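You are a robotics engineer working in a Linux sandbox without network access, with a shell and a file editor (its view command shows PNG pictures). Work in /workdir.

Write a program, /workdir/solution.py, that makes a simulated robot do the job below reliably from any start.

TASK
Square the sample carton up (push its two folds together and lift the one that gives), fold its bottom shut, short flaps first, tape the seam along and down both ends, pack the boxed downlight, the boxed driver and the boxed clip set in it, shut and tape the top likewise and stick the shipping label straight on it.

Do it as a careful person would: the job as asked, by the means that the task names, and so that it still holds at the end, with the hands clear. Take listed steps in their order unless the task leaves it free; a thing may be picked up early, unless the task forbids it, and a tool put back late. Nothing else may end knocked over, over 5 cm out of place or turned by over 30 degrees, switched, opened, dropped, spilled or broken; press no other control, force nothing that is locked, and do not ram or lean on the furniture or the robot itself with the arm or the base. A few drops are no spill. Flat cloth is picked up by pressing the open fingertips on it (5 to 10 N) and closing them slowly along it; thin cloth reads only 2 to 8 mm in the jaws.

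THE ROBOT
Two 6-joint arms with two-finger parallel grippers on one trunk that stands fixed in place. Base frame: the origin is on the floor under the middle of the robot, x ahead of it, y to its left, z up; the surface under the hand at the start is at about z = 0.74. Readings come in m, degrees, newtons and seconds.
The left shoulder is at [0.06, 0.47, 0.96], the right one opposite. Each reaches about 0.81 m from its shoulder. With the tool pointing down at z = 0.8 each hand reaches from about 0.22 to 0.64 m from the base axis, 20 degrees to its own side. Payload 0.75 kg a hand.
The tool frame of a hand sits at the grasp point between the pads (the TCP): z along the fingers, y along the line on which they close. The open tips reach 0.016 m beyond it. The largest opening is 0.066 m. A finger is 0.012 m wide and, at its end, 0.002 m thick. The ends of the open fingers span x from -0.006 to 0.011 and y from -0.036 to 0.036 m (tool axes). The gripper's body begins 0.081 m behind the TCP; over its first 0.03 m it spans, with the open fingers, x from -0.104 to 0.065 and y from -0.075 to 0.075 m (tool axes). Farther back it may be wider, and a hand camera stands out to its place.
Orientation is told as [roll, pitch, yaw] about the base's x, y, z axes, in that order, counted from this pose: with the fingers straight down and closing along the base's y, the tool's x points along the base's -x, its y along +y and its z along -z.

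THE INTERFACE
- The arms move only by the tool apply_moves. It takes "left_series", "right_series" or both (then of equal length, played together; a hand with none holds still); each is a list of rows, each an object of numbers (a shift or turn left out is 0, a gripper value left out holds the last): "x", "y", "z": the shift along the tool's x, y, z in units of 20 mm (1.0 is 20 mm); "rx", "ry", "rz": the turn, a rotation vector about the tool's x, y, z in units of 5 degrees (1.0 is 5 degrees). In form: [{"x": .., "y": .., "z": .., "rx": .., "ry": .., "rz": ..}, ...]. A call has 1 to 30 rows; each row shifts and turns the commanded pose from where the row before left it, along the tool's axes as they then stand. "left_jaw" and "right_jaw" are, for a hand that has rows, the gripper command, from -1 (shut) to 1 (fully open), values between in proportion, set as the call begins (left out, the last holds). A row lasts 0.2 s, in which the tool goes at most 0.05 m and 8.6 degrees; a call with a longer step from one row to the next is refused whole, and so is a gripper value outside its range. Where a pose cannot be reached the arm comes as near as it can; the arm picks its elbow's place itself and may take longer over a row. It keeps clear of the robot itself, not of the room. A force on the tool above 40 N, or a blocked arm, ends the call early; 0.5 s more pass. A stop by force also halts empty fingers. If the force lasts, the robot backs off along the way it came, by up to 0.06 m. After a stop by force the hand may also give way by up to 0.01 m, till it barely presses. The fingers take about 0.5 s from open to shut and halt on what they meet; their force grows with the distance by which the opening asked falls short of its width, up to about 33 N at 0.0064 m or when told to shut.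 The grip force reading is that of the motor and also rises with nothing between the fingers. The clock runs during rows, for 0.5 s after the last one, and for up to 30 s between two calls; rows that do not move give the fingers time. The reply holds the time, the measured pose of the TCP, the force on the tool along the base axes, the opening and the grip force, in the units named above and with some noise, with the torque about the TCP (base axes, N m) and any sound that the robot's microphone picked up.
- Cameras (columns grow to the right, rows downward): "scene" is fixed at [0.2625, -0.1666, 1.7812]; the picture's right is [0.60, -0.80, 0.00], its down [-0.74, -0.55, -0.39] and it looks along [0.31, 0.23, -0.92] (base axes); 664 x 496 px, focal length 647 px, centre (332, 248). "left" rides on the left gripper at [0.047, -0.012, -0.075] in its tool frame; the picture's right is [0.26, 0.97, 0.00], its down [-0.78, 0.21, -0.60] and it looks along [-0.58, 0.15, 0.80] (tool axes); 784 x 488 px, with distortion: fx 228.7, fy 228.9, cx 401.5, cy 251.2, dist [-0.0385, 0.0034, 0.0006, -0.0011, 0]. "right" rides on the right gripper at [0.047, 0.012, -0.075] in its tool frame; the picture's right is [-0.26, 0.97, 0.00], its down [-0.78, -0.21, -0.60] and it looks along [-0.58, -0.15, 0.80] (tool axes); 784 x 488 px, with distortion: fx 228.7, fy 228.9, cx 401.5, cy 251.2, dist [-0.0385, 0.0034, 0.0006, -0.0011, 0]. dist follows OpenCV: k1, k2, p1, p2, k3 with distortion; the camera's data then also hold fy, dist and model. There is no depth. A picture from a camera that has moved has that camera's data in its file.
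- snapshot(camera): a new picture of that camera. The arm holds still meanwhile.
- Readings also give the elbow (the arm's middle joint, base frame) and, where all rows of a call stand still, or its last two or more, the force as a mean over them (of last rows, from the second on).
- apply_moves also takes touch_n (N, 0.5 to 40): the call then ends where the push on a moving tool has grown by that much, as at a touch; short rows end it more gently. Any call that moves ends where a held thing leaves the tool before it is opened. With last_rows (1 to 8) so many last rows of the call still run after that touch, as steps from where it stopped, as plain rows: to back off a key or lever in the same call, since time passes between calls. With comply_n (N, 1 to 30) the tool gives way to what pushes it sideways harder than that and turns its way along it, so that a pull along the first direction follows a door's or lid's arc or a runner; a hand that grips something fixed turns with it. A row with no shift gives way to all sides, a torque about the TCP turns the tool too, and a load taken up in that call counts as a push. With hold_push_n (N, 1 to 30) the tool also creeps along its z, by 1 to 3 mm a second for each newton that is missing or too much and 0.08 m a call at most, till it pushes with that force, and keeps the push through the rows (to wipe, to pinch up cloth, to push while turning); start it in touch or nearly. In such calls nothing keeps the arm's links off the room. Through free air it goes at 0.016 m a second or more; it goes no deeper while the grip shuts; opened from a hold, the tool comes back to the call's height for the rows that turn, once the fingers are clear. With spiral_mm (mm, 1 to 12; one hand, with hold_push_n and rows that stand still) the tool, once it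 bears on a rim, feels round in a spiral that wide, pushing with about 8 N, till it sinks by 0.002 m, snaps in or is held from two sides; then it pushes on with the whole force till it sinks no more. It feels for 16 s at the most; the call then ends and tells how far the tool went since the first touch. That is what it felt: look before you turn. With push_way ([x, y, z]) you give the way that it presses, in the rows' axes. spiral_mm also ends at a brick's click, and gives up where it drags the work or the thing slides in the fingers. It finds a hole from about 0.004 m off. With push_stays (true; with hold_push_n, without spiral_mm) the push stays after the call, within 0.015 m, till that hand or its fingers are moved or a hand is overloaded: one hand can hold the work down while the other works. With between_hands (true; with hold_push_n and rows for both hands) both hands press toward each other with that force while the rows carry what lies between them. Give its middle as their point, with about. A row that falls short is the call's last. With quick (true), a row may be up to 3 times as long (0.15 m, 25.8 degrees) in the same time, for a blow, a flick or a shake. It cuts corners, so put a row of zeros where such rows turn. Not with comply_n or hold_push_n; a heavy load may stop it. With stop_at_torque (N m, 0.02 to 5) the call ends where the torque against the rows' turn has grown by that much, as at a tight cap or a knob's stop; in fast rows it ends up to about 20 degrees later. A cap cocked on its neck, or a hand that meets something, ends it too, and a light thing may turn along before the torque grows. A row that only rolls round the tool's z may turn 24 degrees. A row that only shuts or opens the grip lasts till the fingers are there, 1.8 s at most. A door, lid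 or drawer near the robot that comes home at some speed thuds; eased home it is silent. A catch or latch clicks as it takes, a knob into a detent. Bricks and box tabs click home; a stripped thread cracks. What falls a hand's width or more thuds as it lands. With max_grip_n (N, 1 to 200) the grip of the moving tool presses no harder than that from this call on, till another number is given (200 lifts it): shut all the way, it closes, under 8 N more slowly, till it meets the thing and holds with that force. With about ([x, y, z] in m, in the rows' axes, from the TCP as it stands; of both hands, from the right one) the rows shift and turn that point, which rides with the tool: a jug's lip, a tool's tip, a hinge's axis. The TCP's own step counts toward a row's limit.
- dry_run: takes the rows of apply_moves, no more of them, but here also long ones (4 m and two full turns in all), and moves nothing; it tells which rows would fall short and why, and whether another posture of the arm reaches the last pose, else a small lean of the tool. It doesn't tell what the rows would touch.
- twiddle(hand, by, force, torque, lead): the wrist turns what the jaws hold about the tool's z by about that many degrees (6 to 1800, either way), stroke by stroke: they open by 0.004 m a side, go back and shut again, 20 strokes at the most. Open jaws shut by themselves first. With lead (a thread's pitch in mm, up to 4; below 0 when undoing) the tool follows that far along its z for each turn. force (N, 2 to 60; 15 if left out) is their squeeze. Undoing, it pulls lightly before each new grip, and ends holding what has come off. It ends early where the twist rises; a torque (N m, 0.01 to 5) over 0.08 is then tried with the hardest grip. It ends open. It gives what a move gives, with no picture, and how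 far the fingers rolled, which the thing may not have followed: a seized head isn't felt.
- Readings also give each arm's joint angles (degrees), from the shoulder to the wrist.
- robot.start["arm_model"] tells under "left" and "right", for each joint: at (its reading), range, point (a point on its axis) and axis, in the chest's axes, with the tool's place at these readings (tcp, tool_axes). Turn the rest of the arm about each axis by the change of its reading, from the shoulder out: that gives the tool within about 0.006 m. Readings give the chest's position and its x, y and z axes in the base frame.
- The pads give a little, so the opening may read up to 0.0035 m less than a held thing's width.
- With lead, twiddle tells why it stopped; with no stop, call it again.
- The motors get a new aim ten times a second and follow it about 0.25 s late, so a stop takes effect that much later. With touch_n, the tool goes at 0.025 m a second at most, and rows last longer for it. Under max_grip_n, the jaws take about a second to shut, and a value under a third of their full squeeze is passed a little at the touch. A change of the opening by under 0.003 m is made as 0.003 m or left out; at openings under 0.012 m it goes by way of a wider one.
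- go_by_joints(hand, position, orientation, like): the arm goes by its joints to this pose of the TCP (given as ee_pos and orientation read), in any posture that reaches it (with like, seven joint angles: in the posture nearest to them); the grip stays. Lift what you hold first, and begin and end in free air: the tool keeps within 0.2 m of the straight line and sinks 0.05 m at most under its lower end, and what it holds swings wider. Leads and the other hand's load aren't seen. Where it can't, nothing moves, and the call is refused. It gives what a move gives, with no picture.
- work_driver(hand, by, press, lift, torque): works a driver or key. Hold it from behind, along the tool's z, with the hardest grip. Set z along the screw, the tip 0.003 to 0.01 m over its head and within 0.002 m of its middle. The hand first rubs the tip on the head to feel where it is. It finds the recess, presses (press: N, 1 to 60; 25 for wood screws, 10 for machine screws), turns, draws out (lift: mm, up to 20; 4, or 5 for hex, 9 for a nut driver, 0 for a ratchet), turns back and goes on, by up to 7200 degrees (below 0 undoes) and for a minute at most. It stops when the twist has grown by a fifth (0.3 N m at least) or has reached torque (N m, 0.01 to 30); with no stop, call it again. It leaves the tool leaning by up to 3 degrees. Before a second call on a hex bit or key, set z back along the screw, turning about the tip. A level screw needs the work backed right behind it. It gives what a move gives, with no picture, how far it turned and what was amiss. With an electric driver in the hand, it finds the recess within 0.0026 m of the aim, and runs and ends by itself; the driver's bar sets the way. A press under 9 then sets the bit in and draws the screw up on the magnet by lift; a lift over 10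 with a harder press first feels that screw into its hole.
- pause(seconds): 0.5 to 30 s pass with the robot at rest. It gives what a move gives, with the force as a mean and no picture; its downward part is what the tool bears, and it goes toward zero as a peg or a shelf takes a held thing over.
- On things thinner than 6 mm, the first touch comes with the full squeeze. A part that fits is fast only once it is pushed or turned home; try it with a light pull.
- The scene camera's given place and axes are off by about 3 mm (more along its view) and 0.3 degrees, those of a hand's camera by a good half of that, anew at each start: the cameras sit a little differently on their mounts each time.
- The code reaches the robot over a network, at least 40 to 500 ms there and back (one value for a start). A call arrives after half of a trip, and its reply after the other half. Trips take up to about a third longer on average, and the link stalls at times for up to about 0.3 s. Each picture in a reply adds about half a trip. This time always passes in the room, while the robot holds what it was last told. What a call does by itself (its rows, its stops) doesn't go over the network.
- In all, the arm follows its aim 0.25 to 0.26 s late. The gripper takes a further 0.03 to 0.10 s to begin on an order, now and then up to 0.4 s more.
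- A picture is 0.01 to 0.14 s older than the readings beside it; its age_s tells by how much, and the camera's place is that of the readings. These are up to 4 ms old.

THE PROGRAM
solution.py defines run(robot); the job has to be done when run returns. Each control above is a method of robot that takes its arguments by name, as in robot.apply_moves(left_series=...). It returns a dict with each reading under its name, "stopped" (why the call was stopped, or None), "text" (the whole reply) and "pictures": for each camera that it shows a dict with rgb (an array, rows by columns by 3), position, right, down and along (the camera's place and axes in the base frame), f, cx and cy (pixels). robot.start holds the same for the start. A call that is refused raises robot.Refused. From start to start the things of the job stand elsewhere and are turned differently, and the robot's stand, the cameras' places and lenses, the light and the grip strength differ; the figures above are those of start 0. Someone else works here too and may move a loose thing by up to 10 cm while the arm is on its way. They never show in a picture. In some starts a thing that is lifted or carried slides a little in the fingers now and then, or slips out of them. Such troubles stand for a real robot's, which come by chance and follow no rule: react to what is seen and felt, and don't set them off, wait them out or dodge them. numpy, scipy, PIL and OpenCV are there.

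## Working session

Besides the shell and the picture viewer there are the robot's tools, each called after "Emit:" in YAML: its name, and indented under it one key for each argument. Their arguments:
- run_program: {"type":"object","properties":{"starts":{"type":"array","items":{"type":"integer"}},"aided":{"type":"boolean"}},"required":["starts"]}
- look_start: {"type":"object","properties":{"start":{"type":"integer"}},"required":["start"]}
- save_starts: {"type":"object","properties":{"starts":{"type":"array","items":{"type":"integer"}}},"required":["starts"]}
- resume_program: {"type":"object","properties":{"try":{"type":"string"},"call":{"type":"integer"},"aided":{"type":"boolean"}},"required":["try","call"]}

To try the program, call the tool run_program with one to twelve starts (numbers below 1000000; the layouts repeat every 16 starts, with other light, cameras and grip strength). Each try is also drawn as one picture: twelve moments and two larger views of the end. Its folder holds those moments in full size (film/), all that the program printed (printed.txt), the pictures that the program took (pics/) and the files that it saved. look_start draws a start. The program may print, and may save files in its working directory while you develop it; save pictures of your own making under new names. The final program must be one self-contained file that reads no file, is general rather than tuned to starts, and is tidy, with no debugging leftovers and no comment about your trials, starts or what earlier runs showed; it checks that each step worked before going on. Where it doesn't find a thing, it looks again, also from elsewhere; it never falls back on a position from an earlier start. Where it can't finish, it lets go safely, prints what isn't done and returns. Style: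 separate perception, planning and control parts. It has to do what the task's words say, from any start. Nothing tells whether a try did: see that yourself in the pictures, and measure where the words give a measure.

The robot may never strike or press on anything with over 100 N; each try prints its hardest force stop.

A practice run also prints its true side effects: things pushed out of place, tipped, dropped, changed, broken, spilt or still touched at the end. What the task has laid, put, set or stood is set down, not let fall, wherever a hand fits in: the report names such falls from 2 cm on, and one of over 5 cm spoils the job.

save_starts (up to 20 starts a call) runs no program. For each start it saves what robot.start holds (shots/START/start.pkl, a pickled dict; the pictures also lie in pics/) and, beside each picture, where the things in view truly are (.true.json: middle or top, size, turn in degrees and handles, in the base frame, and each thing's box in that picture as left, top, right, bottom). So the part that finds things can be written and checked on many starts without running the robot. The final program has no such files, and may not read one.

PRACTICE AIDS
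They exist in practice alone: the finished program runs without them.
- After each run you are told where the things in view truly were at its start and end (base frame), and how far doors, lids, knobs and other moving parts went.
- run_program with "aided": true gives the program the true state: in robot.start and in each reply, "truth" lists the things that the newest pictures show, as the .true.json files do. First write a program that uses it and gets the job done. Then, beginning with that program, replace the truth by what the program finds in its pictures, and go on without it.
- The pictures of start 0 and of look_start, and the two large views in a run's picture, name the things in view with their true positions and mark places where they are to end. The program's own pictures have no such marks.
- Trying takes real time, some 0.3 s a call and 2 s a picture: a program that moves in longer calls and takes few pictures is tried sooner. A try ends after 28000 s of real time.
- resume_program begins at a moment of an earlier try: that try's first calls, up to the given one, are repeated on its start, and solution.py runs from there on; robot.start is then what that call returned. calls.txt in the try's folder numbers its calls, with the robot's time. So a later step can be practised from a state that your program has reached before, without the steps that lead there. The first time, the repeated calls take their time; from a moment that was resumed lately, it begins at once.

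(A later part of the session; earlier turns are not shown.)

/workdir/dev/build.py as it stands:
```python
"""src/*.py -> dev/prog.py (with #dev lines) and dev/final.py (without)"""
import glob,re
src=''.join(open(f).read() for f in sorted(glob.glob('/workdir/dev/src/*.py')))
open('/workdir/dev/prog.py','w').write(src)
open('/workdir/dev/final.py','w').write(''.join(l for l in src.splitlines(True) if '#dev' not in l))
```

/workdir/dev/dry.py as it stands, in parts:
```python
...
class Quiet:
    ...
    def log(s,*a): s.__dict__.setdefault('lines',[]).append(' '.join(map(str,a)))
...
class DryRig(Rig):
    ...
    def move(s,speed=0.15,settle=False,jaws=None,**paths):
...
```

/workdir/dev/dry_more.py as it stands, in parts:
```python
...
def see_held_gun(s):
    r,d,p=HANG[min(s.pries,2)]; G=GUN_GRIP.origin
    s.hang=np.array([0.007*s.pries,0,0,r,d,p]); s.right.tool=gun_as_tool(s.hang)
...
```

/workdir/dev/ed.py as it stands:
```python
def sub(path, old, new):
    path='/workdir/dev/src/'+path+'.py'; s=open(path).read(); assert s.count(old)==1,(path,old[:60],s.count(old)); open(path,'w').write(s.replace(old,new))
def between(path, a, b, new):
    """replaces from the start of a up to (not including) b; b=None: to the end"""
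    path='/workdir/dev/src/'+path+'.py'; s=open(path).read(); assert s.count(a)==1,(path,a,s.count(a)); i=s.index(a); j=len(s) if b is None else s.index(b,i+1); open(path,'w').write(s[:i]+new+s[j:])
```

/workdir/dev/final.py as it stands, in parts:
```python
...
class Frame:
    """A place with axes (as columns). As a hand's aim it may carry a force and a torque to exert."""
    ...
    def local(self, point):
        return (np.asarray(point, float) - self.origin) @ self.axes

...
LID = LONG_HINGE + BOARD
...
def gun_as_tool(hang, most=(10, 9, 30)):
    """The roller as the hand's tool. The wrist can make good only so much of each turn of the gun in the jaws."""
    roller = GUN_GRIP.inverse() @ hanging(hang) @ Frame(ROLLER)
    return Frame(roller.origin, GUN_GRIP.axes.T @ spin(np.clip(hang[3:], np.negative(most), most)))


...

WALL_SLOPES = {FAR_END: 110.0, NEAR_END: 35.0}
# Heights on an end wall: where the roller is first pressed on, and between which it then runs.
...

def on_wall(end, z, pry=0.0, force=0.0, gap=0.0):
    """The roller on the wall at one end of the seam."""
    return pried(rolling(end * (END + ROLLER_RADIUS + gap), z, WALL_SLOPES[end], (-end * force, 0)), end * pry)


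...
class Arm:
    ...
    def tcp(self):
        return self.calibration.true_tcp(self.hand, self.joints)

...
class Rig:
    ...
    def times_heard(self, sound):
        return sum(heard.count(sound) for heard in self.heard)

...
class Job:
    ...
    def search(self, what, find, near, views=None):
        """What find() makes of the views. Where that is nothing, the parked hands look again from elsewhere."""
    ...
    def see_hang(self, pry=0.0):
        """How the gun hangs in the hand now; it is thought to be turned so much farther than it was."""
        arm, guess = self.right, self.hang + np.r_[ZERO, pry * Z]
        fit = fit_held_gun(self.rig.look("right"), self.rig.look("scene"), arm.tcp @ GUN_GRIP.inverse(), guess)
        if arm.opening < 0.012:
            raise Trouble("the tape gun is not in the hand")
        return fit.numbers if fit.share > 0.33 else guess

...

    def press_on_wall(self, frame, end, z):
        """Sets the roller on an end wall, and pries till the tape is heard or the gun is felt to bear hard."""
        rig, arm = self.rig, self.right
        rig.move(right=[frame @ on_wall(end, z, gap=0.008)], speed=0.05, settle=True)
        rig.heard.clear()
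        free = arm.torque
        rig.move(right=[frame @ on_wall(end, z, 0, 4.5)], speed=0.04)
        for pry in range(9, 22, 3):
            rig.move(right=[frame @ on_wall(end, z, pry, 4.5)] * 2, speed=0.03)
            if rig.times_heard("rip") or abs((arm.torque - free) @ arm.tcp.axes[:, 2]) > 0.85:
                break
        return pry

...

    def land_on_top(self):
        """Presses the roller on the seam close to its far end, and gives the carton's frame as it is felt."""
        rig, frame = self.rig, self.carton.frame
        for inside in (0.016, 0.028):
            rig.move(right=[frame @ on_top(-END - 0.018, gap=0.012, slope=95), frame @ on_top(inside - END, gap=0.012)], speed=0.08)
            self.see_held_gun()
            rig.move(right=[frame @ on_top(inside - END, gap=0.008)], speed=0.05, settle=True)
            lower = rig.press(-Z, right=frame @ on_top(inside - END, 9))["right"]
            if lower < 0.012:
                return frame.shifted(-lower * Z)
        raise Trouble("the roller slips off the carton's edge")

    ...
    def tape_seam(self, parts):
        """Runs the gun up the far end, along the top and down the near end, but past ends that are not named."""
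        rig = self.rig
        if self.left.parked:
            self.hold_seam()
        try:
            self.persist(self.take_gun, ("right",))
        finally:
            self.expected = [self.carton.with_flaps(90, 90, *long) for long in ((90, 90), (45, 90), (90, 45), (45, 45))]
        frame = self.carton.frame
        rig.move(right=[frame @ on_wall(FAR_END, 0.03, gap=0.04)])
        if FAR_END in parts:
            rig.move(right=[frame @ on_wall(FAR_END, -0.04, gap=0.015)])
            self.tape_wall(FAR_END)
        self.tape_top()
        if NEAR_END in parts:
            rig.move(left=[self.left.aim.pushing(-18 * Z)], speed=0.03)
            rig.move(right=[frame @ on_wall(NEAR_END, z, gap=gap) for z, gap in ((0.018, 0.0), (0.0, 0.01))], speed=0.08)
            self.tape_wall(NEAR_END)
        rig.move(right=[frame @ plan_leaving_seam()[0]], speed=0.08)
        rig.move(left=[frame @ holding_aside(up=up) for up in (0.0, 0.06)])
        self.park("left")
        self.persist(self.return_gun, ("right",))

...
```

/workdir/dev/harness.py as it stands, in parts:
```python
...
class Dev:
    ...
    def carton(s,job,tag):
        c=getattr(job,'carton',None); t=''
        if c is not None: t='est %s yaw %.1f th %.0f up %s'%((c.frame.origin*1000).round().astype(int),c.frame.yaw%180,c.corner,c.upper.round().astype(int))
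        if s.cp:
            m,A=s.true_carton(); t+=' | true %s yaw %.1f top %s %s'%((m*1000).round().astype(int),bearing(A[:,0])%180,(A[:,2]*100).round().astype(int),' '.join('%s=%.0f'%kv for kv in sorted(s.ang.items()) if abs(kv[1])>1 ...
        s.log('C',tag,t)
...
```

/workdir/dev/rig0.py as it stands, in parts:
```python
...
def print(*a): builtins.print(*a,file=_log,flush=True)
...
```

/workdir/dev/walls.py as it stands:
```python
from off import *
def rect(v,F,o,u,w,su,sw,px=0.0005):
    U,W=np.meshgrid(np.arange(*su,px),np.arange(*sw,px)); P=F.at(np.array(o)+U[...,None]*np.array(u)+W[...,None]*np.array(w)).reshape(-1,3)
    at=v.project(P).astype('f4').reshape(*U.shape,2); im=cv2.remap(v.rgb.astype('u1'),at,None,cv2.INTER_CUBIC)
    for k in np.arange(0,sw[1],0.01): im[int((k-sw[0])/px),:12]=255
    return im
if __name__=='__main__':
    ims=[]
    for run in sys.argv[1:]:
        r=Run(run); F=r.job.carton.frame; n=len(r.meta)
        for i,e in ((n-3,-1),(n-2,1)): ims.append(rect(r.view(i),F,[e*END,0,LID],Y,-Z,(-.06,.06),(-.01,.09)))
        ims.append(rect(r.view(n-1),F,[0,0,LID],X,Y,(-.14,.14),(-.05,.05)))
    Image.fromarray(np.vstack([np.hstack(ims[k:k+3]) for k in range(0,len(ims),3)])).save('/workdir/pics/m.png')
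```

```bash
cd /workdir; cat > /tmp/tw.py <<'E'
import re,sys,glob
for d in sorted(glob.glob('/workdir/runs/%s*'%sys.argv[1])):
    out=[];cur=None
    for l in open(d+'/log.txt'):
        l=re.sub(r' +',' ',l).replace('[ ','[').replace(' ]',']')
        m=re.search(r' G (.*?) true \[(.*?)\].* turn \[(.*?)\] F \[(.*?)\] tw (\S+) op (\S+).* q \[(.*?)\]',l)
        if m:
            tag=m[1]; p=[int(v) for v in m[2].split()]; tw=float(m[5]); q=m[7].split()
            if tag=='ready': out.append('\n  %s q5 %s q6 %s: %.2f'%('F' if p[0]<0 else 'N',q[4],q[5],tw))
            elif tag.startswith('z '): out.append('p%s %.2f op%s'%(tag.split()[3],tw,m[6]))
            elif tag.startswith('seen'): out.append('z%d'%p[2])
            elif tag.startswith('run'): out.append('| z%d %.2f q6 %s'%(p[2],tw,q[5]))
        m=re.search(r' seam \[(.*?)\] \[.*?\] \[(.*?)\]',l)
        if m: out.append(' => [%s][%s]'%(m[1],m[2]))
    print(d[-7:],' '.join(out))
E
python3 /tmp/tw.py 095 | cut -c1-150 | head -120
```

```text
_start1 
  F q5 -47 q6 60: -0.60
start14 
  F q5 -44 q6 66: -0.10 p12 -0.71 op24.0 z-43 | z-47 -0.86 q6 80 | z-19 -0.67 q6 87 
  N q5 -46 q6 -100: 0.30 p12 1.00 op25.0 z-30 | z-23 0.92 q6 -114 | z-57 0.87 q6 -108  => [58 100 100][96 90 97] 
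  F q5 -42 q6 72: -0.01 p15 -0.81 op24.9 z-41 | z-54 -0.68 q6 85 | z-24 -0.61 q6 94  => [56 100 100][99 83 94] 
  F q5 -45 q6 69: -0.03 p18 -0.80 op26.4 z-46 
  F q5 -47 q6 90: -0.04 p21 -1.01 op27.8 z-44 
  F q5 -45 q6 98: -0.07 p9 -0.73 op24.8 z-38 | z-53 -0.92 q6 108 | z-23 -0.64 q6 118  => [58 100 100][100 88 94] 
  F q5 -46 q6 56: 0.03 p9 -0.60 op23.8 z-41 
  F q5 -50 q6 69: -0.04 p21 -0.97 op27.3 z-37 | z-47 -0.92 q6 87 | z-18 -0.87 q6 94 
  N q5 -57 q6 -100: 0.28 p9 0.91 op25.0 z-25 
  N q5 -49 q6 -115: 0.34 p9 1.41 op28.1 z-10 
  N q5 -49 q6 -123: 0.40 p9 0.43 op27.8 z12  => [100 100 100][96 49 100] 
  N q5 -58 q6 -88: 0.34 p21 1.12 op28.2 z-13 
  N q5 -56 q6 -95: 0.35 p9 0.40 op28.5 z10 
  N q5 -55 q6 -94: 0.33 p9 1.67 op30.0 z-12 | z19 0.38 q6 -109 | z10 0.11 q6 -107  => [100 100 100][97 48 100] 
  N q5 -62 q6 -83: 0.35 p15 0.95 op25.6 z-23 
  N q5 -55 q6 -89: 0.29 p9 1.49 op29.0 z-14 | z19 0.38 q6 -104 | z11 0.13 q6 -102  => [100 100 100][97 100 100]
start15 
  F q5 -40 q6 73: 0.08 p9 -0.66 op23.0 z-44 | z-46 -0.96 q6 87 | z-20 -0.58 q6 97 
  N q5 -52 q6 -101: 0.34 p9 1.00 op23.4 z-22 | z-16 1.09 q6 -113 | z-52 0.81 q6 -107  => [57 58 100][99 99 96] 
  F q5 -51 q6 67: -0.02 p15 -0.88 op25.3 z-45 | z-48 -0.75 q6 79 | z-16 -0.58 q6 86  => [100 100 100][99 94 98] 
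  F q5 -46 q6 56: -0.08 p12 -0.72 op24.6 z-44 | z-47 -0.76 q6 71 | z-19 -0.61 q6 78 
  N q5 -52 q6 -96: 0.41 p18 1.10 op26.2 z-21 
  N q5 -48 q6 -109: 0.33 p9 0.89 op27.5 z2 | z20 0.43 q6 -123 | z9 0.29 q6 -117  => [58 60 100][100 47 100] 
  F q5 -49 q6 58: -0.06 p9 -0.83 op23.0 z-47 | z-47 -0.91 q6 72 | z-18 -0.77 q6 79 
  N q5 -51 q6 -95: 0.40 p18 1.13 op25.6 z-21 
  N q5 -50 q6 -99: 0.58 p9 1.53 op27.5 z-13 | z22 0.43 q6 -116 | z10 0.32 q6 -110  => [100 100 100][100 47 100] 
  N q5 -58 q6 -87: 0.33 p21 1.14 op27.5 z-15 
  N q5 -54 q6 -90: 0.27 p9 1.56 op29.1 z-8 | z24 0.38 q6 -104 | z10 0.20 q6 -102  => [100 100 100][100 46 100]
start17 
  F q5 -46 q6 66: -0.02 p9 -0.92 op23.8 z-41 | z-44 -0.97 q6 81 | z-14 -0.89 q6 88 
  N q5 -47 q6 -98: 0.34 p12 1.09 op25.2 z-24 | z-19 1.10 q6 -112 | z-56 0.87 q6 -105  => [100 100 100][30 64 83] 
  N q5 -49 q6 -73: 0.26 p21 1.05 op25.3 z-27 | z-12 0.79 q6 -94 | z-48 0.68 q6 -89  => [100 100 100][29 51 62] 
  N q5 -45 q6 -85: 0.36 p9 0.87 op24.3 z-29 | z-17 1.07 q6 -101 | z-53 0.87 q6 -95  => [100 100 100][33 44 76] 
  F q5 -53 q6 51: 0.07 p9 -0.85 op24.0 z-41 | z-43 -1.02 q6 64 | z-14 -0.88 q6 70 
  N q5 -55 q6 -91: 0.31 p12 1.11 op25.3 z-25 | z-16 1.02 q6 -105 | z-52 0.72 q6 -100  => [100 100 100][100 100 100]
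_start2 
  F q5 -42 q6 73: -0.05 p9 -0.82 op23.2 z-41 | z-43 -1.09 q6 85 | z-14 -0.94 q6 94 
  N q5 -44 q6 -99: 0.35 p9 1.13 op24.1 z-25 | z-11 1.07 q6 -113 | z-47 0.85 q6 -106  => [100 100 100][100 100 89] 
  F q5 -47 q6 54: -0.00 p9 -0.91 op23.4 z-42 | z-42 -0.97 q6 69 | z-15 -0.84 q6 75 
  N q5 -50 q6 -98: 0.35 p12 1.09 op24.9 z-20 | z-10 1.11 q6 -112 | z-47 0.90 q6 -107  => [100 100 100][94 94 100]
start21 
  F q5 -39 q6 71: -0.04 p9 -0.98 op23.2 z-39 | z-41 -1.20 q6 84 | z-13 -0.94 q6 92 
  N q5 -41 q6 -112: 0.29 p9 1.12 op23.2 z-19 | z-11 1.22 q6 -124 | z-50 0.99 q6 -116  => [100 100 100][32 51 86] 
  N q5 -36 q6 -86: 0.24 p21 1.21 op23.8 z-7 
  N q5 -43 q6 -92: 0.28 p9 1.46 op25.2 z-16 | z13 0.35 q6 -106 | z8 -0.09 q6 -103  => [100 100 100][31 51 88] 
  N q5 -44 q6 -86: 0.32 p9 1.09 op23.5 z-25 | z-12 1.21 q6 -99 | z-44 0.95 q6 -94  => [100 100 100][22 49 65]
_start4 
  F q5 -41 q6 72: -0.01 p9 -1.09 op22.1 z-39 | z-45 -1.26 q6 85 | z-15 -0.98 q6 94 
  N q5 -51 q6 -93: 0.30 p9 1.16 op22.7 z-20 | z-8 1.34 q6 -104 | z-41 1.08 q6 -99  => [100 100 100][93 88 48] 
  N q5 -51 q6 -79: 0.36 p9 1.14 op22.7 z-23 | z-12 1.21 q6 -91 | z-46 0.95 q6 -88  => [100 100 100][95 93 85] 
  F q5 -46 q6 57: 0.00 p9 -0.94 op23.4 z-40 | z-41 -1.04 q6 71 | z-13 -0.96 q6 78 
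  N q5 -53 q6 -95: 0.36 p9 1.19 op22.7 z-11 | z11 0.34 q6 -109 | z10 -0.70 q6 -105  => [100 100 100][96 56 97] 
  N q5 -62 q6 -80: 0.29 p9 1.04 op22.4 z-18 | z10 0.19 q6 -93 | z9 -0.65 q6 -91  => [100 100 100][98 55 99] 
  N q5 -63 q6 -84: 0.22 p9 0.99 op22.3 z-15 | z11 0.35 q6 -97 | z11 -0.82 q6 -95  => [100 100 100][99 55 99]
start42 
  F q5 -47 q6 93: -0.10 p9 -1.00 op23.0 z-34 | z-46 -1.10 q6 103 | z-17 -0.92 q6 110 
  N q5 -46 q6 -105: 0.36 p9 1.08 op23.7 z-22 | z-12 1.12 q6 -118 | z-50 0.99 q6 -111  => [100 100 100][82 66 75] 
  F q5 -51 q6 62: -0.07 p9 -1.09 op23.0 z-38 | z-40 -1.12 q6 74 | z-10 -0.91 q6 81 
  N q5 -52 q6 -88: 0.38 p9 1.15 op23.7 z-21 | z-16 1.28 q6 -101 | z-55 0.89 q6 -96  => [100 100 100][99 100 100]
_start5 
  F q5 -40 q6 64: 0.02 p9 -1.08 op23.2 z-40 | z-43 -1.26 q6 77 | z-12 -0.95 q6 85 
  N q5 -40 q6 -97: 0.35 p9 1.17 op23.4 z-23 | z-18 1.11 q6 -112 | z-49 0.89 q6 -104  => [100 100 100][100 100 99] 
  F q5 -46 q6 54: -0.04 p9 -0.97 op23.4 z-42 
  F q5 -45 q6 76: 0.01 p9 -1.07 op24.2 z-42 | z-42 -1.24 q6 89 | z-18 -1.08 q6 96 
  N q5 -51 q6 -100: 0.33 p9 1.16 op23.7 z-18 | z-11 1.07 q6 -113 | z-47 0.92 q6 -108  => [100 100 100][95 99 100]
_start7 
  F q5 -43 q6 91: -0.06 p12 -0.92 op22.9 z-33 
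  F q5 -46 q6 99: -0.09 p9 -1.07 op23.2 z-33 | z-46 -1.29 q6 110 | z-18 -1.03 q6 118 
  N q5 -52 q6 -101: 0.35 p9 1.29 op22.9 z-22 
  N q5 -39 q6 -118: 0.41 p9 1.50 op25.3 z-9 | z23 0.50 q6 -131 | z11 0.19 q6 -123  => [100 100 100][68 48 48] 
  N q5 -50 q6 -92: 0.32 p9 0.99 op22.6 z-16 | z-10 1.13 q6 -104 | z-48 0.93 q6 -97  => [100 100 100][84 71 57]  => [100 100 100][82 73 56]
_start8 
  F q5 -44 q6 78: -0.00 p9 -0.86 op23.2 z-43 | z-42 -0.98 q6 92 | z-14 -0.81 q6 101 
  N q5 -44 q6 -104: 0.37 p9 1.11 op24.4 z-23 | z-12 1.15 q6 -117 | z-48 0.95 q6 -110  => [100 100 100][94 94 70] 
  F q5 -49 q6 55: -0.07 p9 -0.95 op23.5 z-40 | z-40 -1.01 q6 69 | z-14 -0.87 q6 74 
  N q5 -52 q6 -94: 0.28 p12 1.18 op24.9 z-17 
  N q5 -56 q6 -107: 0.39 p9 0.34 op26.0 z9 
  N q5 -51 q6 -104: 0.29 p9 0.39 op26.0 z13  => [100 100 100][83 58 100] 
  N q5 -49 q6 -79: 0.31 p12 0.98 op24.4 z-17 | z-6 0.98 q6 -95 | z-45 0.80 q6 -90  => [100 100 100][80 95 100]
_start9 
  F q5 -41 q6 71: -0.06 p9 -0.90 op23.1 z-38 | z-39 -1.18 q6 85 | z-15 -0.88 q6 93 
  N q5 -44 q6 -97: 0.28 p9 1.10 op23.5 z-24 
  N q5 -34 q6 -101: 0.37 p9 1.27 op25.7 z-13 | z-10 1.43 q6 -116 | z-47 1.00 q6 -109  => [100 100 60][91 93 83] 
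  F q5 -46 q6 54: -0.07 p9 -0.93 op23.3 z-39 | z-41 -1.06 q6 68 | z-12 -0.84 q6 74 
  N q5 -51 q6 -96: 0.30 p9 1.10 op24.0 z-22 | z-14 1.23 q6 -109 | z-49 0.95 q6 -104  => [100 100 100][100 100 99]
```

```bash
cd /workdir; cat dev/ed.py; cat > /tmp/e.py <<'E'
from ed import *
between('47_plan_tape','WALL_SLOPES = ','def on_wall','''WALL_SLOPES = {FAR_END: 110.0, NEAR_END: 50.0}
# Heights on an end wall: where the roller is first pressed on, and to which it then runs.
WALL_START, WALL_RUN = -0.036, (-0.053, -0.03, -0.014, -0.03)
# How far the roller wanders sideways at the first, second and third press, as the handle shifts in the jaws.
WALL_DRIFTS = {FAR_END: (-0.004, -0.002, -0.002), NEAR_END: (0.004, 0.0, 0.0)}
# The torque about the grip with which the roller bears hard enough for the tape to stick, and the widest pry.
WALL_TORQUE, MOST_PRY = 0.75, 22.0


''')
between('60_job','    def press_on_wall','    def land_on_top','''    def pry_on_wall(self, place, free, pry):
        """Sets the roller on a place of an end wall, and pries on till the wrist feels it bear hard enough.
        Gives the pry that it took, or None if the roller has slipped off."""
        frame, end, z = place
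        arm, most = self.right, 0.0
        while True:
            self.rig.move(right=[frame @ on_wall(end, z, pry, 4.5)] * 2, speed=0.025)
            borne = end * (arm.torque - free) @ arm.tcp.axes[:, 2]
            DEV.log("      pry %.1f borne %.2f op %.1f" % (pry, borne, arm.opening * 1000))  #dev
            if borne < max(most - 0.2, 0.02 * pry - 0.1):
                return None
            if borne > WALL_TORQUE - 0.04 or pry >= MOST_PRY:
                return pry
            most, pry = max(most, borne), min(pry + min(1 + 6 * (WALL_TORQUE - borne), 3.5), MOST_PRY)

    def tape_wall(self, end):
        """Presses the roller on an end wall, anew if it is seen to wander off, and rolls it down and up that wall."""
        rig = self.rig
        for tried, drift in enumerate(WALL_DRIFTS[end], 1):
            self.see_held_gun()
            frame, z, rolled = self.carton.frame @ Frame(-drift * Y), WALL_START, False
            rig.move(right=[frame @ on_wall(end, z, gap=0.008)], speed=0.05, settle=True)
            DEV.gun(self, "ready")  #dev
            rig.heard.clear()  #dev
            free = self.right.torque
            pry = self.pry_on_wall((frame, end, z), free, 2.0)
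            DEV.gun(self, "z %.0f pry %d rips %d" % (z * 1000, pry or -1, rig.times_heard("rip")), ())  #dev
            if pry:
                roller = self.right.tcp @ gun_as_tool(self.see_hang(-0.75 * end * pry))
                _, aside, height = self.carton.frame.local(roller.origin) - LID * Z
                DEV.gun(self, "seen %.0f %.0f" % (aside * 1000, height * 1000), ())  #dev
                rolled = abs(aside) < 0.011 or tried == len(WALL_DRIFTS[end])
            for stop in WALL_RUN if rolled else ():
                if pry:
                    z = stop + np.clip(WALL_START - height, -0.008, 0.008)
                    pry = self.pry_on_wall((frame, end, z), free, pry)
                    DEV.gun(self, "run %.0f p%d rips %d" % (z * 1000, pry or -1, rig.times_heard("rip")))  #dev
            rig.move(right=[frame @ on_wall(end, z, 3, gap=0.012)], speed=0.05)
            if rolled:
                return

''')
sub('60_job','''            rig.move(right=[frame @ on_wall(NEAR_END, z, gap=gap) for z, gap in ((0.018, 0.0), (0.0, 0.01))], speed=0.08)
''','''            rig.move(right=[frame @ on_wall(NEAR_END, z, gap=gap) for z, gap in ((0.018, 0.005), (0.0, 0.015), (WALL_START, 0.015))], speed=0.08)
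''')
sub('60_job','on_wall(FAR_END, -0.04, gap=0.015)','on_wall(FAR_END, WALL_START, gap=0.015)')
E
./py /tmp/e.py; python3 dev/build.py; cat dev/dry.py | head -80; cat dev/dry_more.py; cat dev/dryall.sh
```

```text
def sub(path, old, new):
    path='/workdir/dev/src/'+path+'.py'; s=open(path).read(); assert s.count(old)==1,(path,old[:60],s.count(old)); open(path,'w').write(s.replace(old,new))
def between(path, a, b, new):
    """replaces from the start of a up to (not including) b; b=None: to the end"""
    path='/workdir/dev/src/'+path+'.py'; s=open(path).read(); assert s.count(a)==1,(path,a,s.count(a)); i=s.index(a); j=len(s) if b is None else s.index(b,i+1); open(path,'w').write(s[:i]+new+s[j:])
"""Runs the job with a perfect robot and expected states: checks reach, joint limits and clearance on the 16 layouts."""
import sys; sys.path.insert(0,'/workdir/dev')
from prog import *
import prog,json,glob,pickle,cmodel,traceback,time
np.set_printoptions(suppress=True,linewidth=220,precision=2)
class Quiet:
    def __getattr__(s,n): return lambda *a,**k:None
    def log(s,*a): s.__dict__.setdefault('lines',[]).append(' '.join(map(str,a)))
def layout(k):
    T=json.load(open('/workdir/dev/layouts.json'))[str(k)]; c=T['sample carton']; yaw=c['yaw']+180
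    flat=np.r_[np.array(c['centre'][:2])-level(yaw)[:2]*0.085,yaw]
    g=T['red tape gun']; l=T['shipping label']; f=T['leaflet']; front={0:.28,12:.28,6:.23,15:.23}.get(k,.18)+0.008
    return flat,Scene(front,{7:.4,6:.45}.get(k,.5),standing(*f['centre'][:2],TABLE,f['yaw']+90)@Frame([-0.092,0,0]),standing(*l['centre'],l['yaw']+90),lying_gun(*g['centre'][:2],g['yaw']),{n:lying_box(BOX_SIZES[n],*T['boxed '+n]['centre'][:2],T['boxed '+n]['yaw']) for n in BOX_SIZES})
SHUT=hand_solids(0.0).skin(0.015)
class DryRig(Rig):
    def __init__(s):
        s.calibration=Calibration(); s.heard=[]; s.at_rest=True; s.time=0; r={}
        for h in HANDS:
            t=Posture(h,PARKED).tcp; r.update({h+'_ee_pos':t.origin,h+'_orientation':Rotation.from_matrix(t.axes@DOWN).as_euler('xyz',degrees=True),h+'_joint angles':np.insert(PARKED,2,0),h+'_opening':WIDEST,h+'_wrist_force':ZERO,h+'_ft_torque':ZERO})
        s.arms={h:Arm(h,s.calibration,r) for h in HANDS}; s.left,s.right=s.arms.values(); s.worst={}; s.holding={}
    def call(s,name,**k):
        for a in s.arms.values():
            a.joints=a.planned
            if a.hand+'_jaw' in k: a.opening=(k[a.hand+'_jaw']+1)/2*WIDEST
        s.time+=k.get('seconds',0.5)+0.2*len(k.get('left_series',k.get('right_series',[])))
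        return {'stopped':None}
    def grip(s,hand,opening):
        a=s.arms[hand]; a.opening=opening; s.holding.pop(hand,None)
        if opening<0.01:
            tip=(a.tcp@FINGERTIP).origin[None]; sc=s.job.scene
            for n,b in sc.boxes.items():
                if b.solids().distance(tip)[0]<0.003: a.opening=b.size[1]; s.holding[hand]=n
            if GUN_HANDLE.placed(sc.gun).distance(tip)[0]<0.012: a.opening=0.019; s.holding[hand]='gun'
            if hand not in s.holding and a.opening==0: a.opening=0.002
        return a.opening
    def look(s,c): return None
    def look_around(s,*h): return [None]
    def note(s,key,value,limit):
        if value<limit and value<s.worst.get(key,(9,))[0]: s.worst[key]=(value,[f.name+':%d'%f.lineno for f in traceback.extract_stack() if f.filename.endswith('prog.py') and f.name not in('move','settle')][-1])
    def move(s,speed=0.15,settle=False,jaws=None,**paths):
        arms=[s.arms[h] for h in paths]; dense=densify([[a.aim]+list(paths[a.hand]) for a in arms],0.02); sc=s.job.scene
        C={a.hand:a.course(f) for a,f in zip(arms,dense)}
        for i in range(len(dense[0])):
            q={h:C[h][i] if h in C else s.arms[h].planned for h in HANDS}; op={h:(jaws or {}).get(h,s.arms[h].opening) for h in HANDS}
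            sk={h:Posture(h,q[h]).tcp.at(OPEN_HAND if op[h]>0.03 else SHUT) for h in HANDS}
            for h in C:
                s.note(h[0]+' joint',joint_margin(q[h])/1000,0.004); s.note(h[0]+' sing',abs(q[h][4])/1000,0.006)
                body=sk[h][(OPEN_HAND if op[h]>0.03 else SHUT)[:,2]<-0.025]; s.note(h[0]+' table',body[:,2].min()-TABLE,0.008)
                s.note(h[0]+' fixt',sc.fixtures().distance(body).min(),0.012)
                tip=(Posture(h,q[h]).tcp@FINGERTIP).origin[None]
                for n,S in [('gun',GUN_BULK.placed(sc.gun))]+[(n,b.solids()) for n,b in sc.boxes.items()]:
                    if s.holding.get(h)!=n and n not in s.holding.values() and not (op[h]>0.03 and S.distance(tip)[0]<0.05): s.note(h[0]+' '+n,S.distance(sk[h]).min(),0.006)
                if s.watch_carton: s.note(h[0]+' carton',s.job.carton.solids().distance(body).min(),0.004)
            s.held(q,sk,op)
            if norm(sk['left'][0]-sk['right'][0])<0.45: s.note('hands',arm_solids('left',q['left'],op['left']).distance(sk['right']).min(),0.015)
        Rig.move(s,speed,False,jaws,**paths)
class DryJob(Job):
    def __init__(s,k):
        s.rig=DryRig(); s.rig.job=s; s.rig.watch_carton=False; s.left,s.right=s.rig.left,s.rig.right; s.flat,s.scene=layout(k); s.carton=flat_carton(*s.flat); s.expected=[]; s.gun_home=None; s.extra_init()
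    def extra_init(s): pass
    def learn_arms(s): pass
    def see_flat_carton(s): return np.r_[s.carton.frame.origin[:2],s.carton.frame.yaw]
    def see_carton(s): s.carton,s.expected=(s.expected+[s.carton])[0],[]
    def persist(s,step,*a): return step()
    def see_box(s,name,*a,**k): return s.scene.boxes[name]
    def transfer(s,hand,name,grip,spot): s.notes.append('%s:%s'%(hand[0],name[:3])); Job.transfer(s,hand,name,grip,spot)
    def approach(s,*a,**k):
        s.rig.watch_carton=True; Job.approach(s,*a,**k); s.rig.watch_carton=False
exec(open('/workdir/dev/dry_more.py').read())
if __name__=='__main__':
    only=sys.argv[2].split(',') if len(sys.argv)>2 else None
    for k in (range(16) if len(sys.argv)<2 or sys.argv[1]=='all' else map(int,sys.argv[1].split(','))):
        prog.DEV=Quiet(); job=DryJob(k); job.notes=[]; out=''; t0=time.time()
        for words,step in job.steps():
            job.rig.worst={}; prog.DEV.lines=[]
            try: step()
            except Trouble as e: out+='\n    FAIL %s: %s %s %s'%(words,e,[f.name+':%d'%f.lineno for f in traceback.extract_tb(e.__traceback__)][1:4],prog.DEV.lines[-2:]); break
            finally:
                if job.rig.worst and (only is None or any(o in words for o in only)): out+='\n    '+words+': '+', '.join('%s %.0f (%s)'%(n,v*1000,w) for n,(v,w) in job.rig.worst.items())
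        print(k,'work',job.work*1000,' '.join(job.notes),'%.0fs/%.0fs'%(job.rig.time,time.time()-t0),out)
import os
GUN_SKIN=GUN_BULK.skin(0.015); HANG=eval(os.environ.get('HANG','[(-6,1,0),(0,9,5),(0,12,-20)]'))
def see_held_gun(s):
    r,d,p=HANG[min(s.pries,2)]; G=GUN_GRIP.origin
    s.hang=np.array([0.007*s.pries,0,0,r,d,p]); s.right.tool=gun_as_tool(s.hang)
def see_gun(s,*a): s.pries=0; return s.scene.gun
def tape_wall(s,end):
    a,b=WALL_RUNS[end][1:]
    F=s.carton.frame; s.see_held_gun(); s.rig.move(right=[F@on_wall(end,a,gap=0.006),F@on_wall(end,a,14,4.5),F@on_wall(end,b,17,4.5),F@on_wall(end,b,5,gap=0.01)]); s.pries+=1
DryJob.seat_gun=lambda s:None
DryJob.see_held_gun,DryJob.see_gun,DryJob.tape_wall=see_held_gun,see_gun,tape_wall
def held(s,q,sk,op):
    if s.holding.get('right')=='gun' and s.right.weight and s.right.tool is not FINGERTIP:
        sc=s.job.scene; P=(Posture('right',q['right']).tcp@s.right.tool@Frame(-ROLLER)).at(GUN_SKIN)
        s.note('G fixt',sc.obstacles(but='gun').distance(P).min(),0.012); s.note('G left',arm_solids('left',q['left'],op['left']).distance(P).min(),0.015)
        if norm(P.mean(0)[:2]-s.job.carton.frame.origin[:2])>0.36 or 1: s.note('r carton',s.job.carton.solids().distance(sk['right']).min(),0.01)
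DryRig.held=held
_pack=Job.put_in
def put_in(s,name,*p):
    s.rig.watch_carton=True; _ap=s.approach; s.approach=lambda *a,**k:Job.approach(s,*a,**k); _pack(s,name,*p); s.carton.inside=name; s.rig.watch_carton=False; del s.approach
DryJob.put_in=put_in
prog.seen_inside=lambda views,carton,name:1.0*(getattr(carton,'inside',None)==name)
FROM=os.environ.get('SKIP')
if FROM: DryJob.return_gun=lambda s:None; DryJob.tape_seam=lambda s:(s.rig.move(left=[s.left.aim.pushing().shifted(0.06*Z)]),s.park('left'))
DryJob.see_label=lambda s,near,*a:near
prog.fit_held_label=lambda views,held,droops,screen:held
_lab=Job.lay_label
def lay_label(s):
    s.rig.watch_carton=True; s.approach=lambda *a,**k:Job.approach(s,*a,**k); _lab(s); s.rig.watch_carton=False; del s.approach; s.notes+=[l for l in prog.DEV.lines if 'label grip' in l]
DryJob.lay_label=lay_label
if os.environ.get('LABEL'):
    def only_label(s):
        s.work=choose_work_place(s.scene); s.scene.boxes={}; s.carton=upright_carton(*s.work,SEAM,90,[90]*4,True)
    DryJob.steps=lambda s:[('',lambda:only_label(s)),('label',s.lay_label),('press',s.press_label)]
_held=held
def held2(s,q,sk,op):
    _held(s,q,sk,op)
    for h in HANDS:
        a=s.arms[h]
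        if a.load in BOX_SIZES:
            sc=s.job.scene; F=Posture(h,q[h]).tcp@FINGERTIP@s.job.box_grip.inverse(); P=Box(F,sc.boxes[a.load].size).solids().skin(0.02)
            if F.origin[2]>TABLE+0.065: s.note('B '+'near',sc.obstacles(but=a.load).distance(P).min(),0.035)
DryRig.held=held2

def see_seam(s):
    s.see_carton()
    for hand,end in (("right",FAR_END),("left",NEAR_END)):
        P=plan_end_views(s.carton,end); s.rig.watch_carton=True; n=len(s.tour(hand,P)); s.rig.watch_carton=False; s.rig.note('views '+hand,n/1000,0.002)
    s.seen=getattr(s,'seen',0)+1
    return [[],[TOP],[FAR_END,TOP,NEAR_END],[]][s.seen%3 if os.environ.get('AGAIN') else 0]
DryJob.see_seam=see_seam
DryJob.see_carton=lambda s,views=None:setattr(s,'carton',(s.expected+[s.carton])[0]) or setattr(s,'expected',[])
#!/bin/bash
cd /workdir; (./py dev/dry.py 0,1,2,3,4,5,6,7 > /tmp/d1.txt 2>&1 &  ./py dev/dry.py 8,9,10,11,12,13,14,15 > /tmp/d2.txt 2>&1; wait); cat /tmp/d1.txt /tmp/d2.txt | grep -E "FAIL|Error|File" | cut -c1-330;  cat /tmp/d1.txt /tmp/d2.txt | grep -oE "[a-zA-Z]+( [a-z]+)* -?[0-9]+ \([a-z_]+" | awk '{k=$0; sub(/ -?[0-9]+ /," ",k); v=$(NF-1); if(!(k in m)||v<m[k])m[k]=v; n[k]++} END{for(k in m)print k")",m[k],"x"n[k]}' | sort | tr '\n' ';'
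```

```bash
cd /workdir; python3 - <<'E'
s=open('dev/dry_more.py').read()
a=s.index('def tape_wall(s,end):'); b=s.index('DryJob.seat_gun')
s=s[:a]+'''def tape_wall(s,end):
    F=s.carton.frame; s.see_held_gun(); s.rig.move(right=[F@on_wall(end,WALL_START,gap=0.006),F@on_wall(end,WALL_START,14,4.5)]+[F@on_wall(end,z,17,4.5) for z in WALL_RUN]+[F@on_wall(end,WALL_RUN[-1],3,gap=0.012)]); s.pries+=1
if os.environ.get('SLOPE'): WALL_SLOPES[NEAR_END]=float(os.environ['SLOPE'])
'''+s[b:]
open('dev/dry_more.py','w').write(s)
E
(SLOPE=35 ./py dev/dry.py 0,4,6,7 taping > /tmp/d1.txt 2>&1 & SLOPE=50 ./py dev/dry.py 0,4,6,7 taping > /tmp/d2.txt 2>&1; wait); cut -c1-400 /tmp/d1.txt /tmp/d2.txt
```

```text
0 work [418. -39.] l:dri    label grip LabelGrip(pitch=16, skew=15) 1.2440047239907857 1019s/27s 
    shutting and taping the bottom: hands 4 (press:2026), G left 10 (tape_top:2721), r sing 6 (tape_top:2729)
    shutting and taping the top: hands 4 (press:2026), G left 10 (tape_top:2721)
4 work [385. -40.] l:dow l:dri    label grip LabelGrip(pitch=16, skew=15) 1.2440047239907877 1046s/29s 
    shutting and taping the bottom: hands 4 (press:2026), G left 10 (tape_top:2721)
    shutting and taping the top: hands 4 (press:2026), l fixt 8 (bend_far_flap:2536), G left 10 (tape_top:2721)
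6 work [385. -40.] l:dow l:dri l:cli    label grip LabelGrip(pitch=16, skew=0) 1.9294662270170717 1048s/27s 
    shutting and taping the bottom: hands 4 (press:2026), G left 10 (tape_top:2721)
    shutting and taping the top: hands 4 (press:2026), l fixt 8 (bend_far_flap:2536), G left 10 (tape_top:2721)
7 work [385. -40.] l:dow l:dri l:cli    label grip LabelGrip(pitch=16, skew=0) 1.9294662270170717 1056s/29s 
    shutting and taping the bottom: hands 4 (press:2026), G left 10 (tape_top:2721)
    shutting and taping the top: hands 4 (press:2026), l fixt 8 (bend_far_flap:2536), G left 10 (tape_top:2721)
0 work [418. -39.] l:dri    label grip LabelGrip(pitch=16, skew=15) 1.2440047239907857 1018s/27s 
    shutting and taping the bottom: hands 4 (press:2026), G left 10 (tape_top:2721), r sing 6 (tape_top:2729)
    shutting and taping the top: hands 4 (press:2026), G left 10 (tape_top:2721)
4 work [385. -40.] l:dow l:dri    label grip LabelGrip(pitch=16, skew=15) 1.2440047239907877 1045s/29s 
    shutting and taping the bottom: hands 4 (press:2026), G left 10 (tape_top:2721)
    shutting and taping the top: hands 4 (press:2026), l fixt 8 (bend_far_flap:2536), G left 10 (tape_top:2721)
6 work [385. -40.] l:dow l:dri l:cli    label grip LabelGrip(pitch=16, skew=0) 1.9294662270170717 1047s/28s 
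    shutting and taping the bottom: hands 4 (press:2026), G left 10 (tape_top:2721)
    shutting and taping the top: hands 4 (press:2026), l fixt 8 (bend_far_flap:2536), G left 10 (tape_top:2721)
7 work [385. -40.] l:dow l:dri l:cli    label grip LabelGrip(pitch=16, skew=0) 1.9294662270170717 1055s/28s 
    shutting and taping the bottom: hands 4 (press:2026), G left 10 (tape_top:2721)
    shutting and taping the top: hands 4 (press:2026), l fixt 8 (bend_far_flap:2536), G left 10 (tape_top:2721)
```

```bash
cd /workdir; grep -n "^def \|^class \|^    def " dev/src/30_perception.py | head -80; sed -n '/^def colour_at/,/^def fit_held_gun/p' dev/src/30_perception.py | head -90; cat dev/seams.py
```

```text
8:class Colour:
34:class View:
37:    def __init__(self, camera, picture, arms):
50:    def project(self, points, frame=None):
59:    def rays(self, pixels):
63:    def sees(self, points, border=3):
68:    def covered(self, solids):
78:    def shows(self, point):
81:    def plan(self, image, height):
87:    def guess_tint(self):
99:    def set_tint(self, tint):
105:    def bare_table(self):
108:    def layer(self, colour):
126:class Edges:
130:    def __init__(self, view, layer, solids, reach, screen=None):
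147:    def scan(self, layer, at, normal, reach):
164:    def agreeing(self, solids, pixels, metres):
169:    def misses(self, solids, frame=None):
175:def robust_fit(misses, numbers, prior, spread, noise):
190:class Fit:
198:    def share(self):
202:    def merit(self):
206:def fit_outline(views, colours, shape, prior, spread, reaches=(12, 6, 4), screen=None, slack=0.0):
212:    def misses(values):
227:def shadow(solids, eye, height, middle, radius=None):
241:def peaks(scores, yaws, count):
251:def cover_score(plan, solids, eye, height, middle):
259:def evidence(view, colour, height):
264:def search_table(views, colours, shape, height, yaws, count):
275:def search_near(views, colours, shape, height, yaws, near, within, count=1):
292:class Calibration:
299:    def __init__(self, numbers=None):
303:    def of_arm(self, hand):
308:    def true_tcp(self, hand, joints):
312:    def camera_frame(self, view):
319:    def edge_bias(self, view):
322:    def correct(self, view):
330:    def learn_tints(self, views):
335:def aim_camera(view, solids):
346:def calibrate(calibration, views, place):
351:    def misses(values):
375:def nearest_views(views, point, count=7):
380:def fit_place(views, colours, shape, height, place, screen=None, lenient=False):
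388:def locate(views, colours, shapes, height, yaws, near=None, screen=None):
393:    def guesses(shape):
411:def flat_shape(place):
415:def guess_flat_carton(views):
421:def find_flat_carton(views, near=None, screen=None):
427:def find_box(views, name, near=None, floor=TABLE, screen=None):
436:def gun_parts(frame):
440:def find_gun(views, near=None, screen=None):
447:def find_label(views):
465:def fit_held_label(views, held, droops, screen):
467:    def slid(numbers):
477:def find_laid_label(views, near, screen):
485:def find_table(views):
503:def carton_numbers(carton):
505:    def upright(x, y, yaw, corner, *upper):
514:def looks_likelier(views, solids, others):
527:def find_carton(views, guesses, screen):
529:    def fitted(guess, searching):
553:def colour_at(view, colour, points, screen):
560:def seen_inside(views, carton, name):
569:def seam_spots(part):
576:def bare_parts(views, carton):
578:    def taped(view, spots):
587:def fit_held_gun(close, afar, ideal, hang):
592:    def parts(numbers):
596:    def rim_misses(numbers):
602:    def refined(guess, reaches):
def colour_at(view, colour, points, screen):
    """How much of the colour the view shows at each point; not a number where it does not show the point."""
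    eye, at = view.frame.origin, view.project(points).T[::-1]
    shown = view.sees(points) & (screen.hits(eye, points - eye) > 1) & (map_coordinates(view.clear, at, order=0) > 0)
    return np.where(shown, map_coordinates(view.layer(colour)[0], at, order=1), np.nan)


def seen_inside(views, carton, name):
    """How much of a box is to be seen in the open carton, as a share of its top."""
    length, width, height = BOX_SIZES[name]
    grid = itertools.product(np.arange(-LENGTH / 2, LENGTH / 2, CELL), np.arange(-WIDTH / 2, WIDTH / 2, CELL))
    points = carton.frame.at([(x, y, height - SHORT_HINGE) for x, y in grid])
    cells = max((colour_at(view, BOX_COLOURS[name], points, carton.solids()) > 0.6).sum() for view in views)
    return cells * CELL ** 2 / (length * width)


def seam_spots(part):
    """Points along the middle of a part of the seam, in the carton's frame."""
    if part == TOP:
        return np.array([[x, 0.0, LID + 0.001] for x in np.arange(-0.11, 0.111, 0.01)])
    return np.array([[part * (END + 0.001), 0.0, LID - down] for down in (0.0135, 0.0335, 0.0535)])


def bare_parts(views, carton):
    """The parts of the seam with a spot that some view shows, and none shows in the tape's colour."""
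    def taped(view, spots):
        across = [colour_at(view, TAPE, carton.frame.at(spots + y * Y), carton.solids()) for y in (-0.012, -0.007, 0.007, 0.012)]
        return np.median(across, 0)

    shares = {part: np.fmax.reduce([taped(view, seam_spots(part)) for view in views]) for part in SEAM_PARTS}
    DEV.log("   seam", *[np.nan_to_num(shares[part] * 100, nan=-1).astype(int) for part in SEAM_PARTS])  #dev
    return [part for part in SEAM_PARTS if (shares[part] < 0.6).any()]


def fit_held_gun(close, afar, ideal, hang):
"""seams.py RUN:call,... : rectified walls/top from the views of see_seam"""
from walls import *
def views_at(r,call):
    i=[k for k,m in enumerate(r.meta) if m['call']<=call][-1]; V=[r.view(k) for k in range(i-6,i+1)]
    m=[v.meta for v in V if v.meta['cp'] is not None][-1]; o,R,_=m['cp']; th=m['ang'].get('th',90); c=o+R@np.array([0,-0.085*cos(th),0.00175+0.085*sin(th)])
    C=upright_carton(*c[:2],SEAM+wrap(bearing(R[:,1])-SEAM,180),90,[90]*4,c[2]<0.83)
    return V,C
if __name__=='__main__':
    rows=[]
    for a in sys.argv[1:]:
        run,call=a.split(':'); V,C=views_at(Run(run),int(call)); F=C.frame
        rows.append(np.hstack([np.pad(rect(V[k],F,[e*END,0,LID],Y,-Z,(-.05,.05),(-.01,.075),0.0007),((0,4),(0,4),(0,0))) for k,e in ((3,-1),(4,-1),(1,1),(5,1),(6,1))]))
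    Image.fromarray(np.vstack(rows)).save('/workdir/pics/m.png')
```

```bash
cd /workdir; sed -n 1,125p dev/src/30_perception.py; cat dev/off.py
```

```text
# ======================================================================================
# Perception: pictures, colours and outlines
# ======================================================================================

@dataclass(frozen=True)
class Colour:
    """A colour as log(R/G) and log(G/B), counted from the table's, which cancels light and cast."""
    chroma: tuple
    stray: float
    strongest: float = 3.5
    dimmest: float = 0.28
    on_dark: bool = False
    stickers: bool = False


CARD = Colour((0.16, 0.19), 0.06)
WHITE = Colour((-0.033, -0.072), 0.045, strongest=2.8, dimmest=0.45)
PAPER = Colour((-0.045, -0.10), 0.05, strongest=2.0, dimmest=0.8, on_dark=True)
BLUE = Colour((-0.42, -0.5), 0.14, dimmest=0.15, stickers=True)
YELLOW = Colour((0.12, 1.05), 0.17, stickers=True)
RED = Colour((0.7, -0.03), 0.13, dimmest=0.2)
HUB = replace(RED, on_dark=True)
GLOSSY_RED = Colour((0.15, -0.12), 0.3, strongest=9.0, dimmest=0.22, on_dark=True)
TAPE = Colour((0.36, 0.46), 0.1, dimmest=0.2)

# The top view of the table, on which pictures are laid out.
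CELL = 0.004
PLAN_X, PLAN_Y = np.arange(0.12, 0.88, CELL), np.arange(-0.66, 0.58, CELL)
GRID = np.dstack(np.meshgrid(PLAN_X, PLAN_Y, indexing="ij"))


class View:
    """One picture, with its colours, the place of its camera, and each arm's joints and opening."""

    def __init__(self, camera, picture, arms):
        self.camera, self.arms = camera, arms
        axes = Rotation.from_matrix(np.column_stack([picture[k] for k in ("right", "down", "along")])).as_matrix()
        self.given = self.frame = Frame(picture["position"], axes)
        self.focal = np.array([picture["f"], picture.get("fy", picture["f"])])
        self.centre = np.array([picture["cx"], picture["cy"]]) - 0.5
        self.distortion = np.array(picture.get("dist", [0.0] * 5), float)
        soft = cv2.GaussianBlur(np.asarray(picture["rgb"], np.float32)[..., :3], (0, 0), 0.7) + 4
        self.light, self.chroma = soft.mean(2), -np.diff(np.log(soft), axis=2)
        self.tint, self.level, self.bias = np.zeros(2), 160.0, 0.0
        self.clear = np.ones(self.light.shape, np.uint8)
        self.rgb = np.asarray(picture["rgb"])[..., :3]  #dev

    def project(self, points, frame=None):
        p = (frame or self.frame).local(np.atleast_2d(points))
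        x, y = (p[:, :2] / np.maximum(p[:, 2:], 0.4 * np.linalg.norm(p, axis=1)[:, None])).T
        k1, k2, p1, p2, k3 = self.distortion
        r = x * x + y * y
        s = 1 + r * (k1 + r * (k2 + r * k3))
        bent = [x * s + 2 * p1 * x * y + p2 * (r + 2 * x * x), y * s + p1 * (r + 2 * y * y) + 2 * p2 * x * y]
        return np.column_stack(bent) * self.focal + self.centre

    def rays(self, pixels):
        straight = cv2.undistortPoints(((pixels - self.centre) / self.focal)[:, None], np.eye(3), self.distortion)
        return np.insert(straight[:, 0], 2, 1.0, axis=1) @ self.frame.axes.T

    def sees(self, points, border=3):
        p, at = self.frame.local(np.atleast_2d(points)), self.project(points)
        inside = (at > border) & (at < np.array(self.light.shape[::-1]) - 1 - border)
        return (p[:, 2] > 0.42 * np.linalg.norm(p, axis=1)) & inside.all(1)

    def covered(self, solids):
        """The pixels that these solids cover."""
        image = np.zeros(self.light.shape, np.uint8)
        for part in solids.blocks():
            skin = Solids([part]).skin(0.03)
            ahead = self.frame.local(skin)[:, 2] > 0.003
            if ahead.sum() >= 3:
                cv2.fillConvexPoly(image, cv2.convexHull(np.rint(self.project(skin[ahead])).astype(np.int32)), 1)
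        return image

    def shows(self, point):
        return bool(self.sees(point)[0] and self.clear[tuple(self.project(point)[0, ::-1].astype(int))])

    def plan(self, image, height):
        """The image laid out on the table's top view at a height; zero where it shows nothing."""
        points = np.insert(GRID, 2, height, axis=2).reshape(-1, 3)
        at = np.where(self.sees(points)[:, None], self.project(points), -9).astype(np.float32)
        return cv2.remap(image.astype(np.float32), at.reshape(len(PLAN_X), -1, 2), None, cv2.INTER_LINEAR)

    def guess_tint(self):
        """The table's colour, found as the one that stands beside the carton's in the picture."""
        light, chroma = self.plan(self.light, TABLE), self.plan(self.chroma, TABLE)
        chroma = chroma[light > 70]
        bins = np.arange(-0.205, 0.6, 0.01)
        counts = cv2.GaussianBlur(np.histogram2d(*chroma.T, bins=[bins, bins])[0], (0, 0), 1.5)
        da, db = (round(c / 0.01) for c in CARD.chroma)
        both = counts[:-da, :-db] * counts[da:, db:]
        tint = bins[list(np.unravel_index(both.argmax(), both.shape))] + 0.005
        card = chroma[(np.abs(chroma - tint - CARD.chroma) < 0.05).all(1)]
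        return np.median(card, 0) - CARD.chroma if len(card) > 300 else np.full(2, np.nan)

    def set_tint(self, tint):
        self.tint = tint
        table = self.light[self.bare_table()]
        if len(table) > 2000:
            self.level = float(np.percentile(table, 60))

    def bare_table(self):
        return (np.abs(self.chroma - self.tint) < [0.045, 0.055]).all(2) & (self.light > 75)

    def layer(self, colour):
        """For each pixel, how much it has of the colour, and how sure that is: the robot is dark."""
        a, b = np.moveaxis(self.chroma - self.tint.astype(np.float32), 2, 0)
        ca, cb = colour.chroma
        size = math.hypot(ca, cb)
        along, across = (ca * a + cb * b) / size ** 2, (cb * a - ca * b) / size
        light = self.light / self.level
        share = (np.clip(along, 0, 1) * np.clip(2 - np.abs(across) / colour.stray / (0.7 + 0.3 * np.abs(along)), 0, 1)
                 * np.clip(2 * (colour.strongest - along) + 1, 0, 1) * np.clip((light - colour.dimmest) / 0.1 + 1, 0, 1))
        if colour.stickers:
            around = cv2.morphologyEx((share > 0.6).astype(np.uint8), cv2.MORPH_CLOSE, np.ones((3, 3), np.uint8))
            outlines = cv2.findContours(around, cv2.RETR_EXTERNAL, cv2.CHAIN_APPROX_SIMPLE)[0]
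            around = cv2.drawContours(around, [cv2.convexHull(outline) for outline in outlines], -1, 1, -1)
            share = np.maximum(share, cv2.erode(around, np.ones((3, 3), np.uint8)))
        sure = np.maximum(np.clip((light - max(colour.dimmest, 0.42)) / 0.1 + 0.5, 0, 1), share > 0.8)
        return share, self.clear * (np.ones_like(sure) if colour.on_dark else sure)


"""offline helpers: load the views of a run"""
import sys; sys.path.insert(0,'/workdir/dev')
from prog import *
import prog,pickle,glob,json,time,cmodel,os
from PIL import Image
np.set_printoptions(suppress=True,linewidth=220,precision=1)
def rundir(r): return sorted(glob.glob('/workdir/runs/%s*'%r))[-1] if not r.startswith('/') else r
class Run:
    def __init__(s,r):
        s.dir=rundir(r); d=pickle.load(open(s.dir+'/dev.pkl','rb')); s.job,s.meta,s.moves=d['job'],d['views'],d['moves']; s.cal=s.job.rig.calibration; s.asks=d.get('asks')
        s.files=[f for f in sorted(glob.glob(s.dir+'/pics/*.png'),key=lambda f:int(os.path.basename(f).split('_')[0])) if not os.path.basename(f).startswith('000')][-len(s.meta):]
    def view(s,i,correct=True):
        m=s.meta[i]; f=s.files[i]; pic=json.load(open(f[:-4]+'.json')); pic['rgb']=np.array(Image.open(f)); assert m['camera'] in f
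        v=View(m['camera'],pic,m['arms']); v.meta=m; v.call=m['call']; v.age=pic.get('age_s')
        s.cal.correct(v)
        return v
    def at(s,call): return s.view([m['call'] for m in s.meta].index(call))
    def truth(s,upto=None):
        out={}
        for m in s.meta[:upto]: out.update({t['name']:t for t in m['truth'] or []})
        return out
def draw(view,*solids,scale=1,im=None):
    im=cv2.resize(view.rgb.astype('u1'),None,fx=scale,fy=scale,interpolation=cv2.INTER_CUBIC) if im is None else im
    for S,c in zip(solids,[(0,0,255),(0,255,0),(255,0,255),(0,255,255),(255,255,0),(255,0,0)]*3):
        which,local,_=S.outline(view.frame.origin,3/view.focal[0],1.5/view.focal[0]); P=S.points(which,local)
        if len(P):
            for u in view.project(P[view.sees(P)]): cv2.circle(im,(int((u[0]+.5)*scale),int((u[1]+.5)*scale)),1 if scale>1 else 0,c,-1)
    return im
def crop(view,im,point,w,h,scale=1):
    u=(view.project(point)[0]*scale).astype(int); im=np.pad(im,((h,h),(w,w),(0,0))); u=np.clip(u,0,np.array(im.shape[1::-1])-2*np.array([w,h]))+[w,h]
    return im[u[1]-h//2:u[1]+h//2,u[0]-w//2:u[0]+w//2]
def sheet(ims,cols,name='m'):
    h=max(i.shape[0] for i in ims); w=max(i.shape[1] for i in ims); ims=[np.pad(i,((0,h-i.shape[0]),(0,w-i.shape[1]),(0,0))) for i in ims]
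    ims+=[ims[0]*0]*(-len(ims)%cols)
    Image.fromarray(np.vstack([np.hstack(ims[i:i+cols]) for i in range(0,len(ims),cols)])).save('/workdir/pics/%s.png'%name)
```

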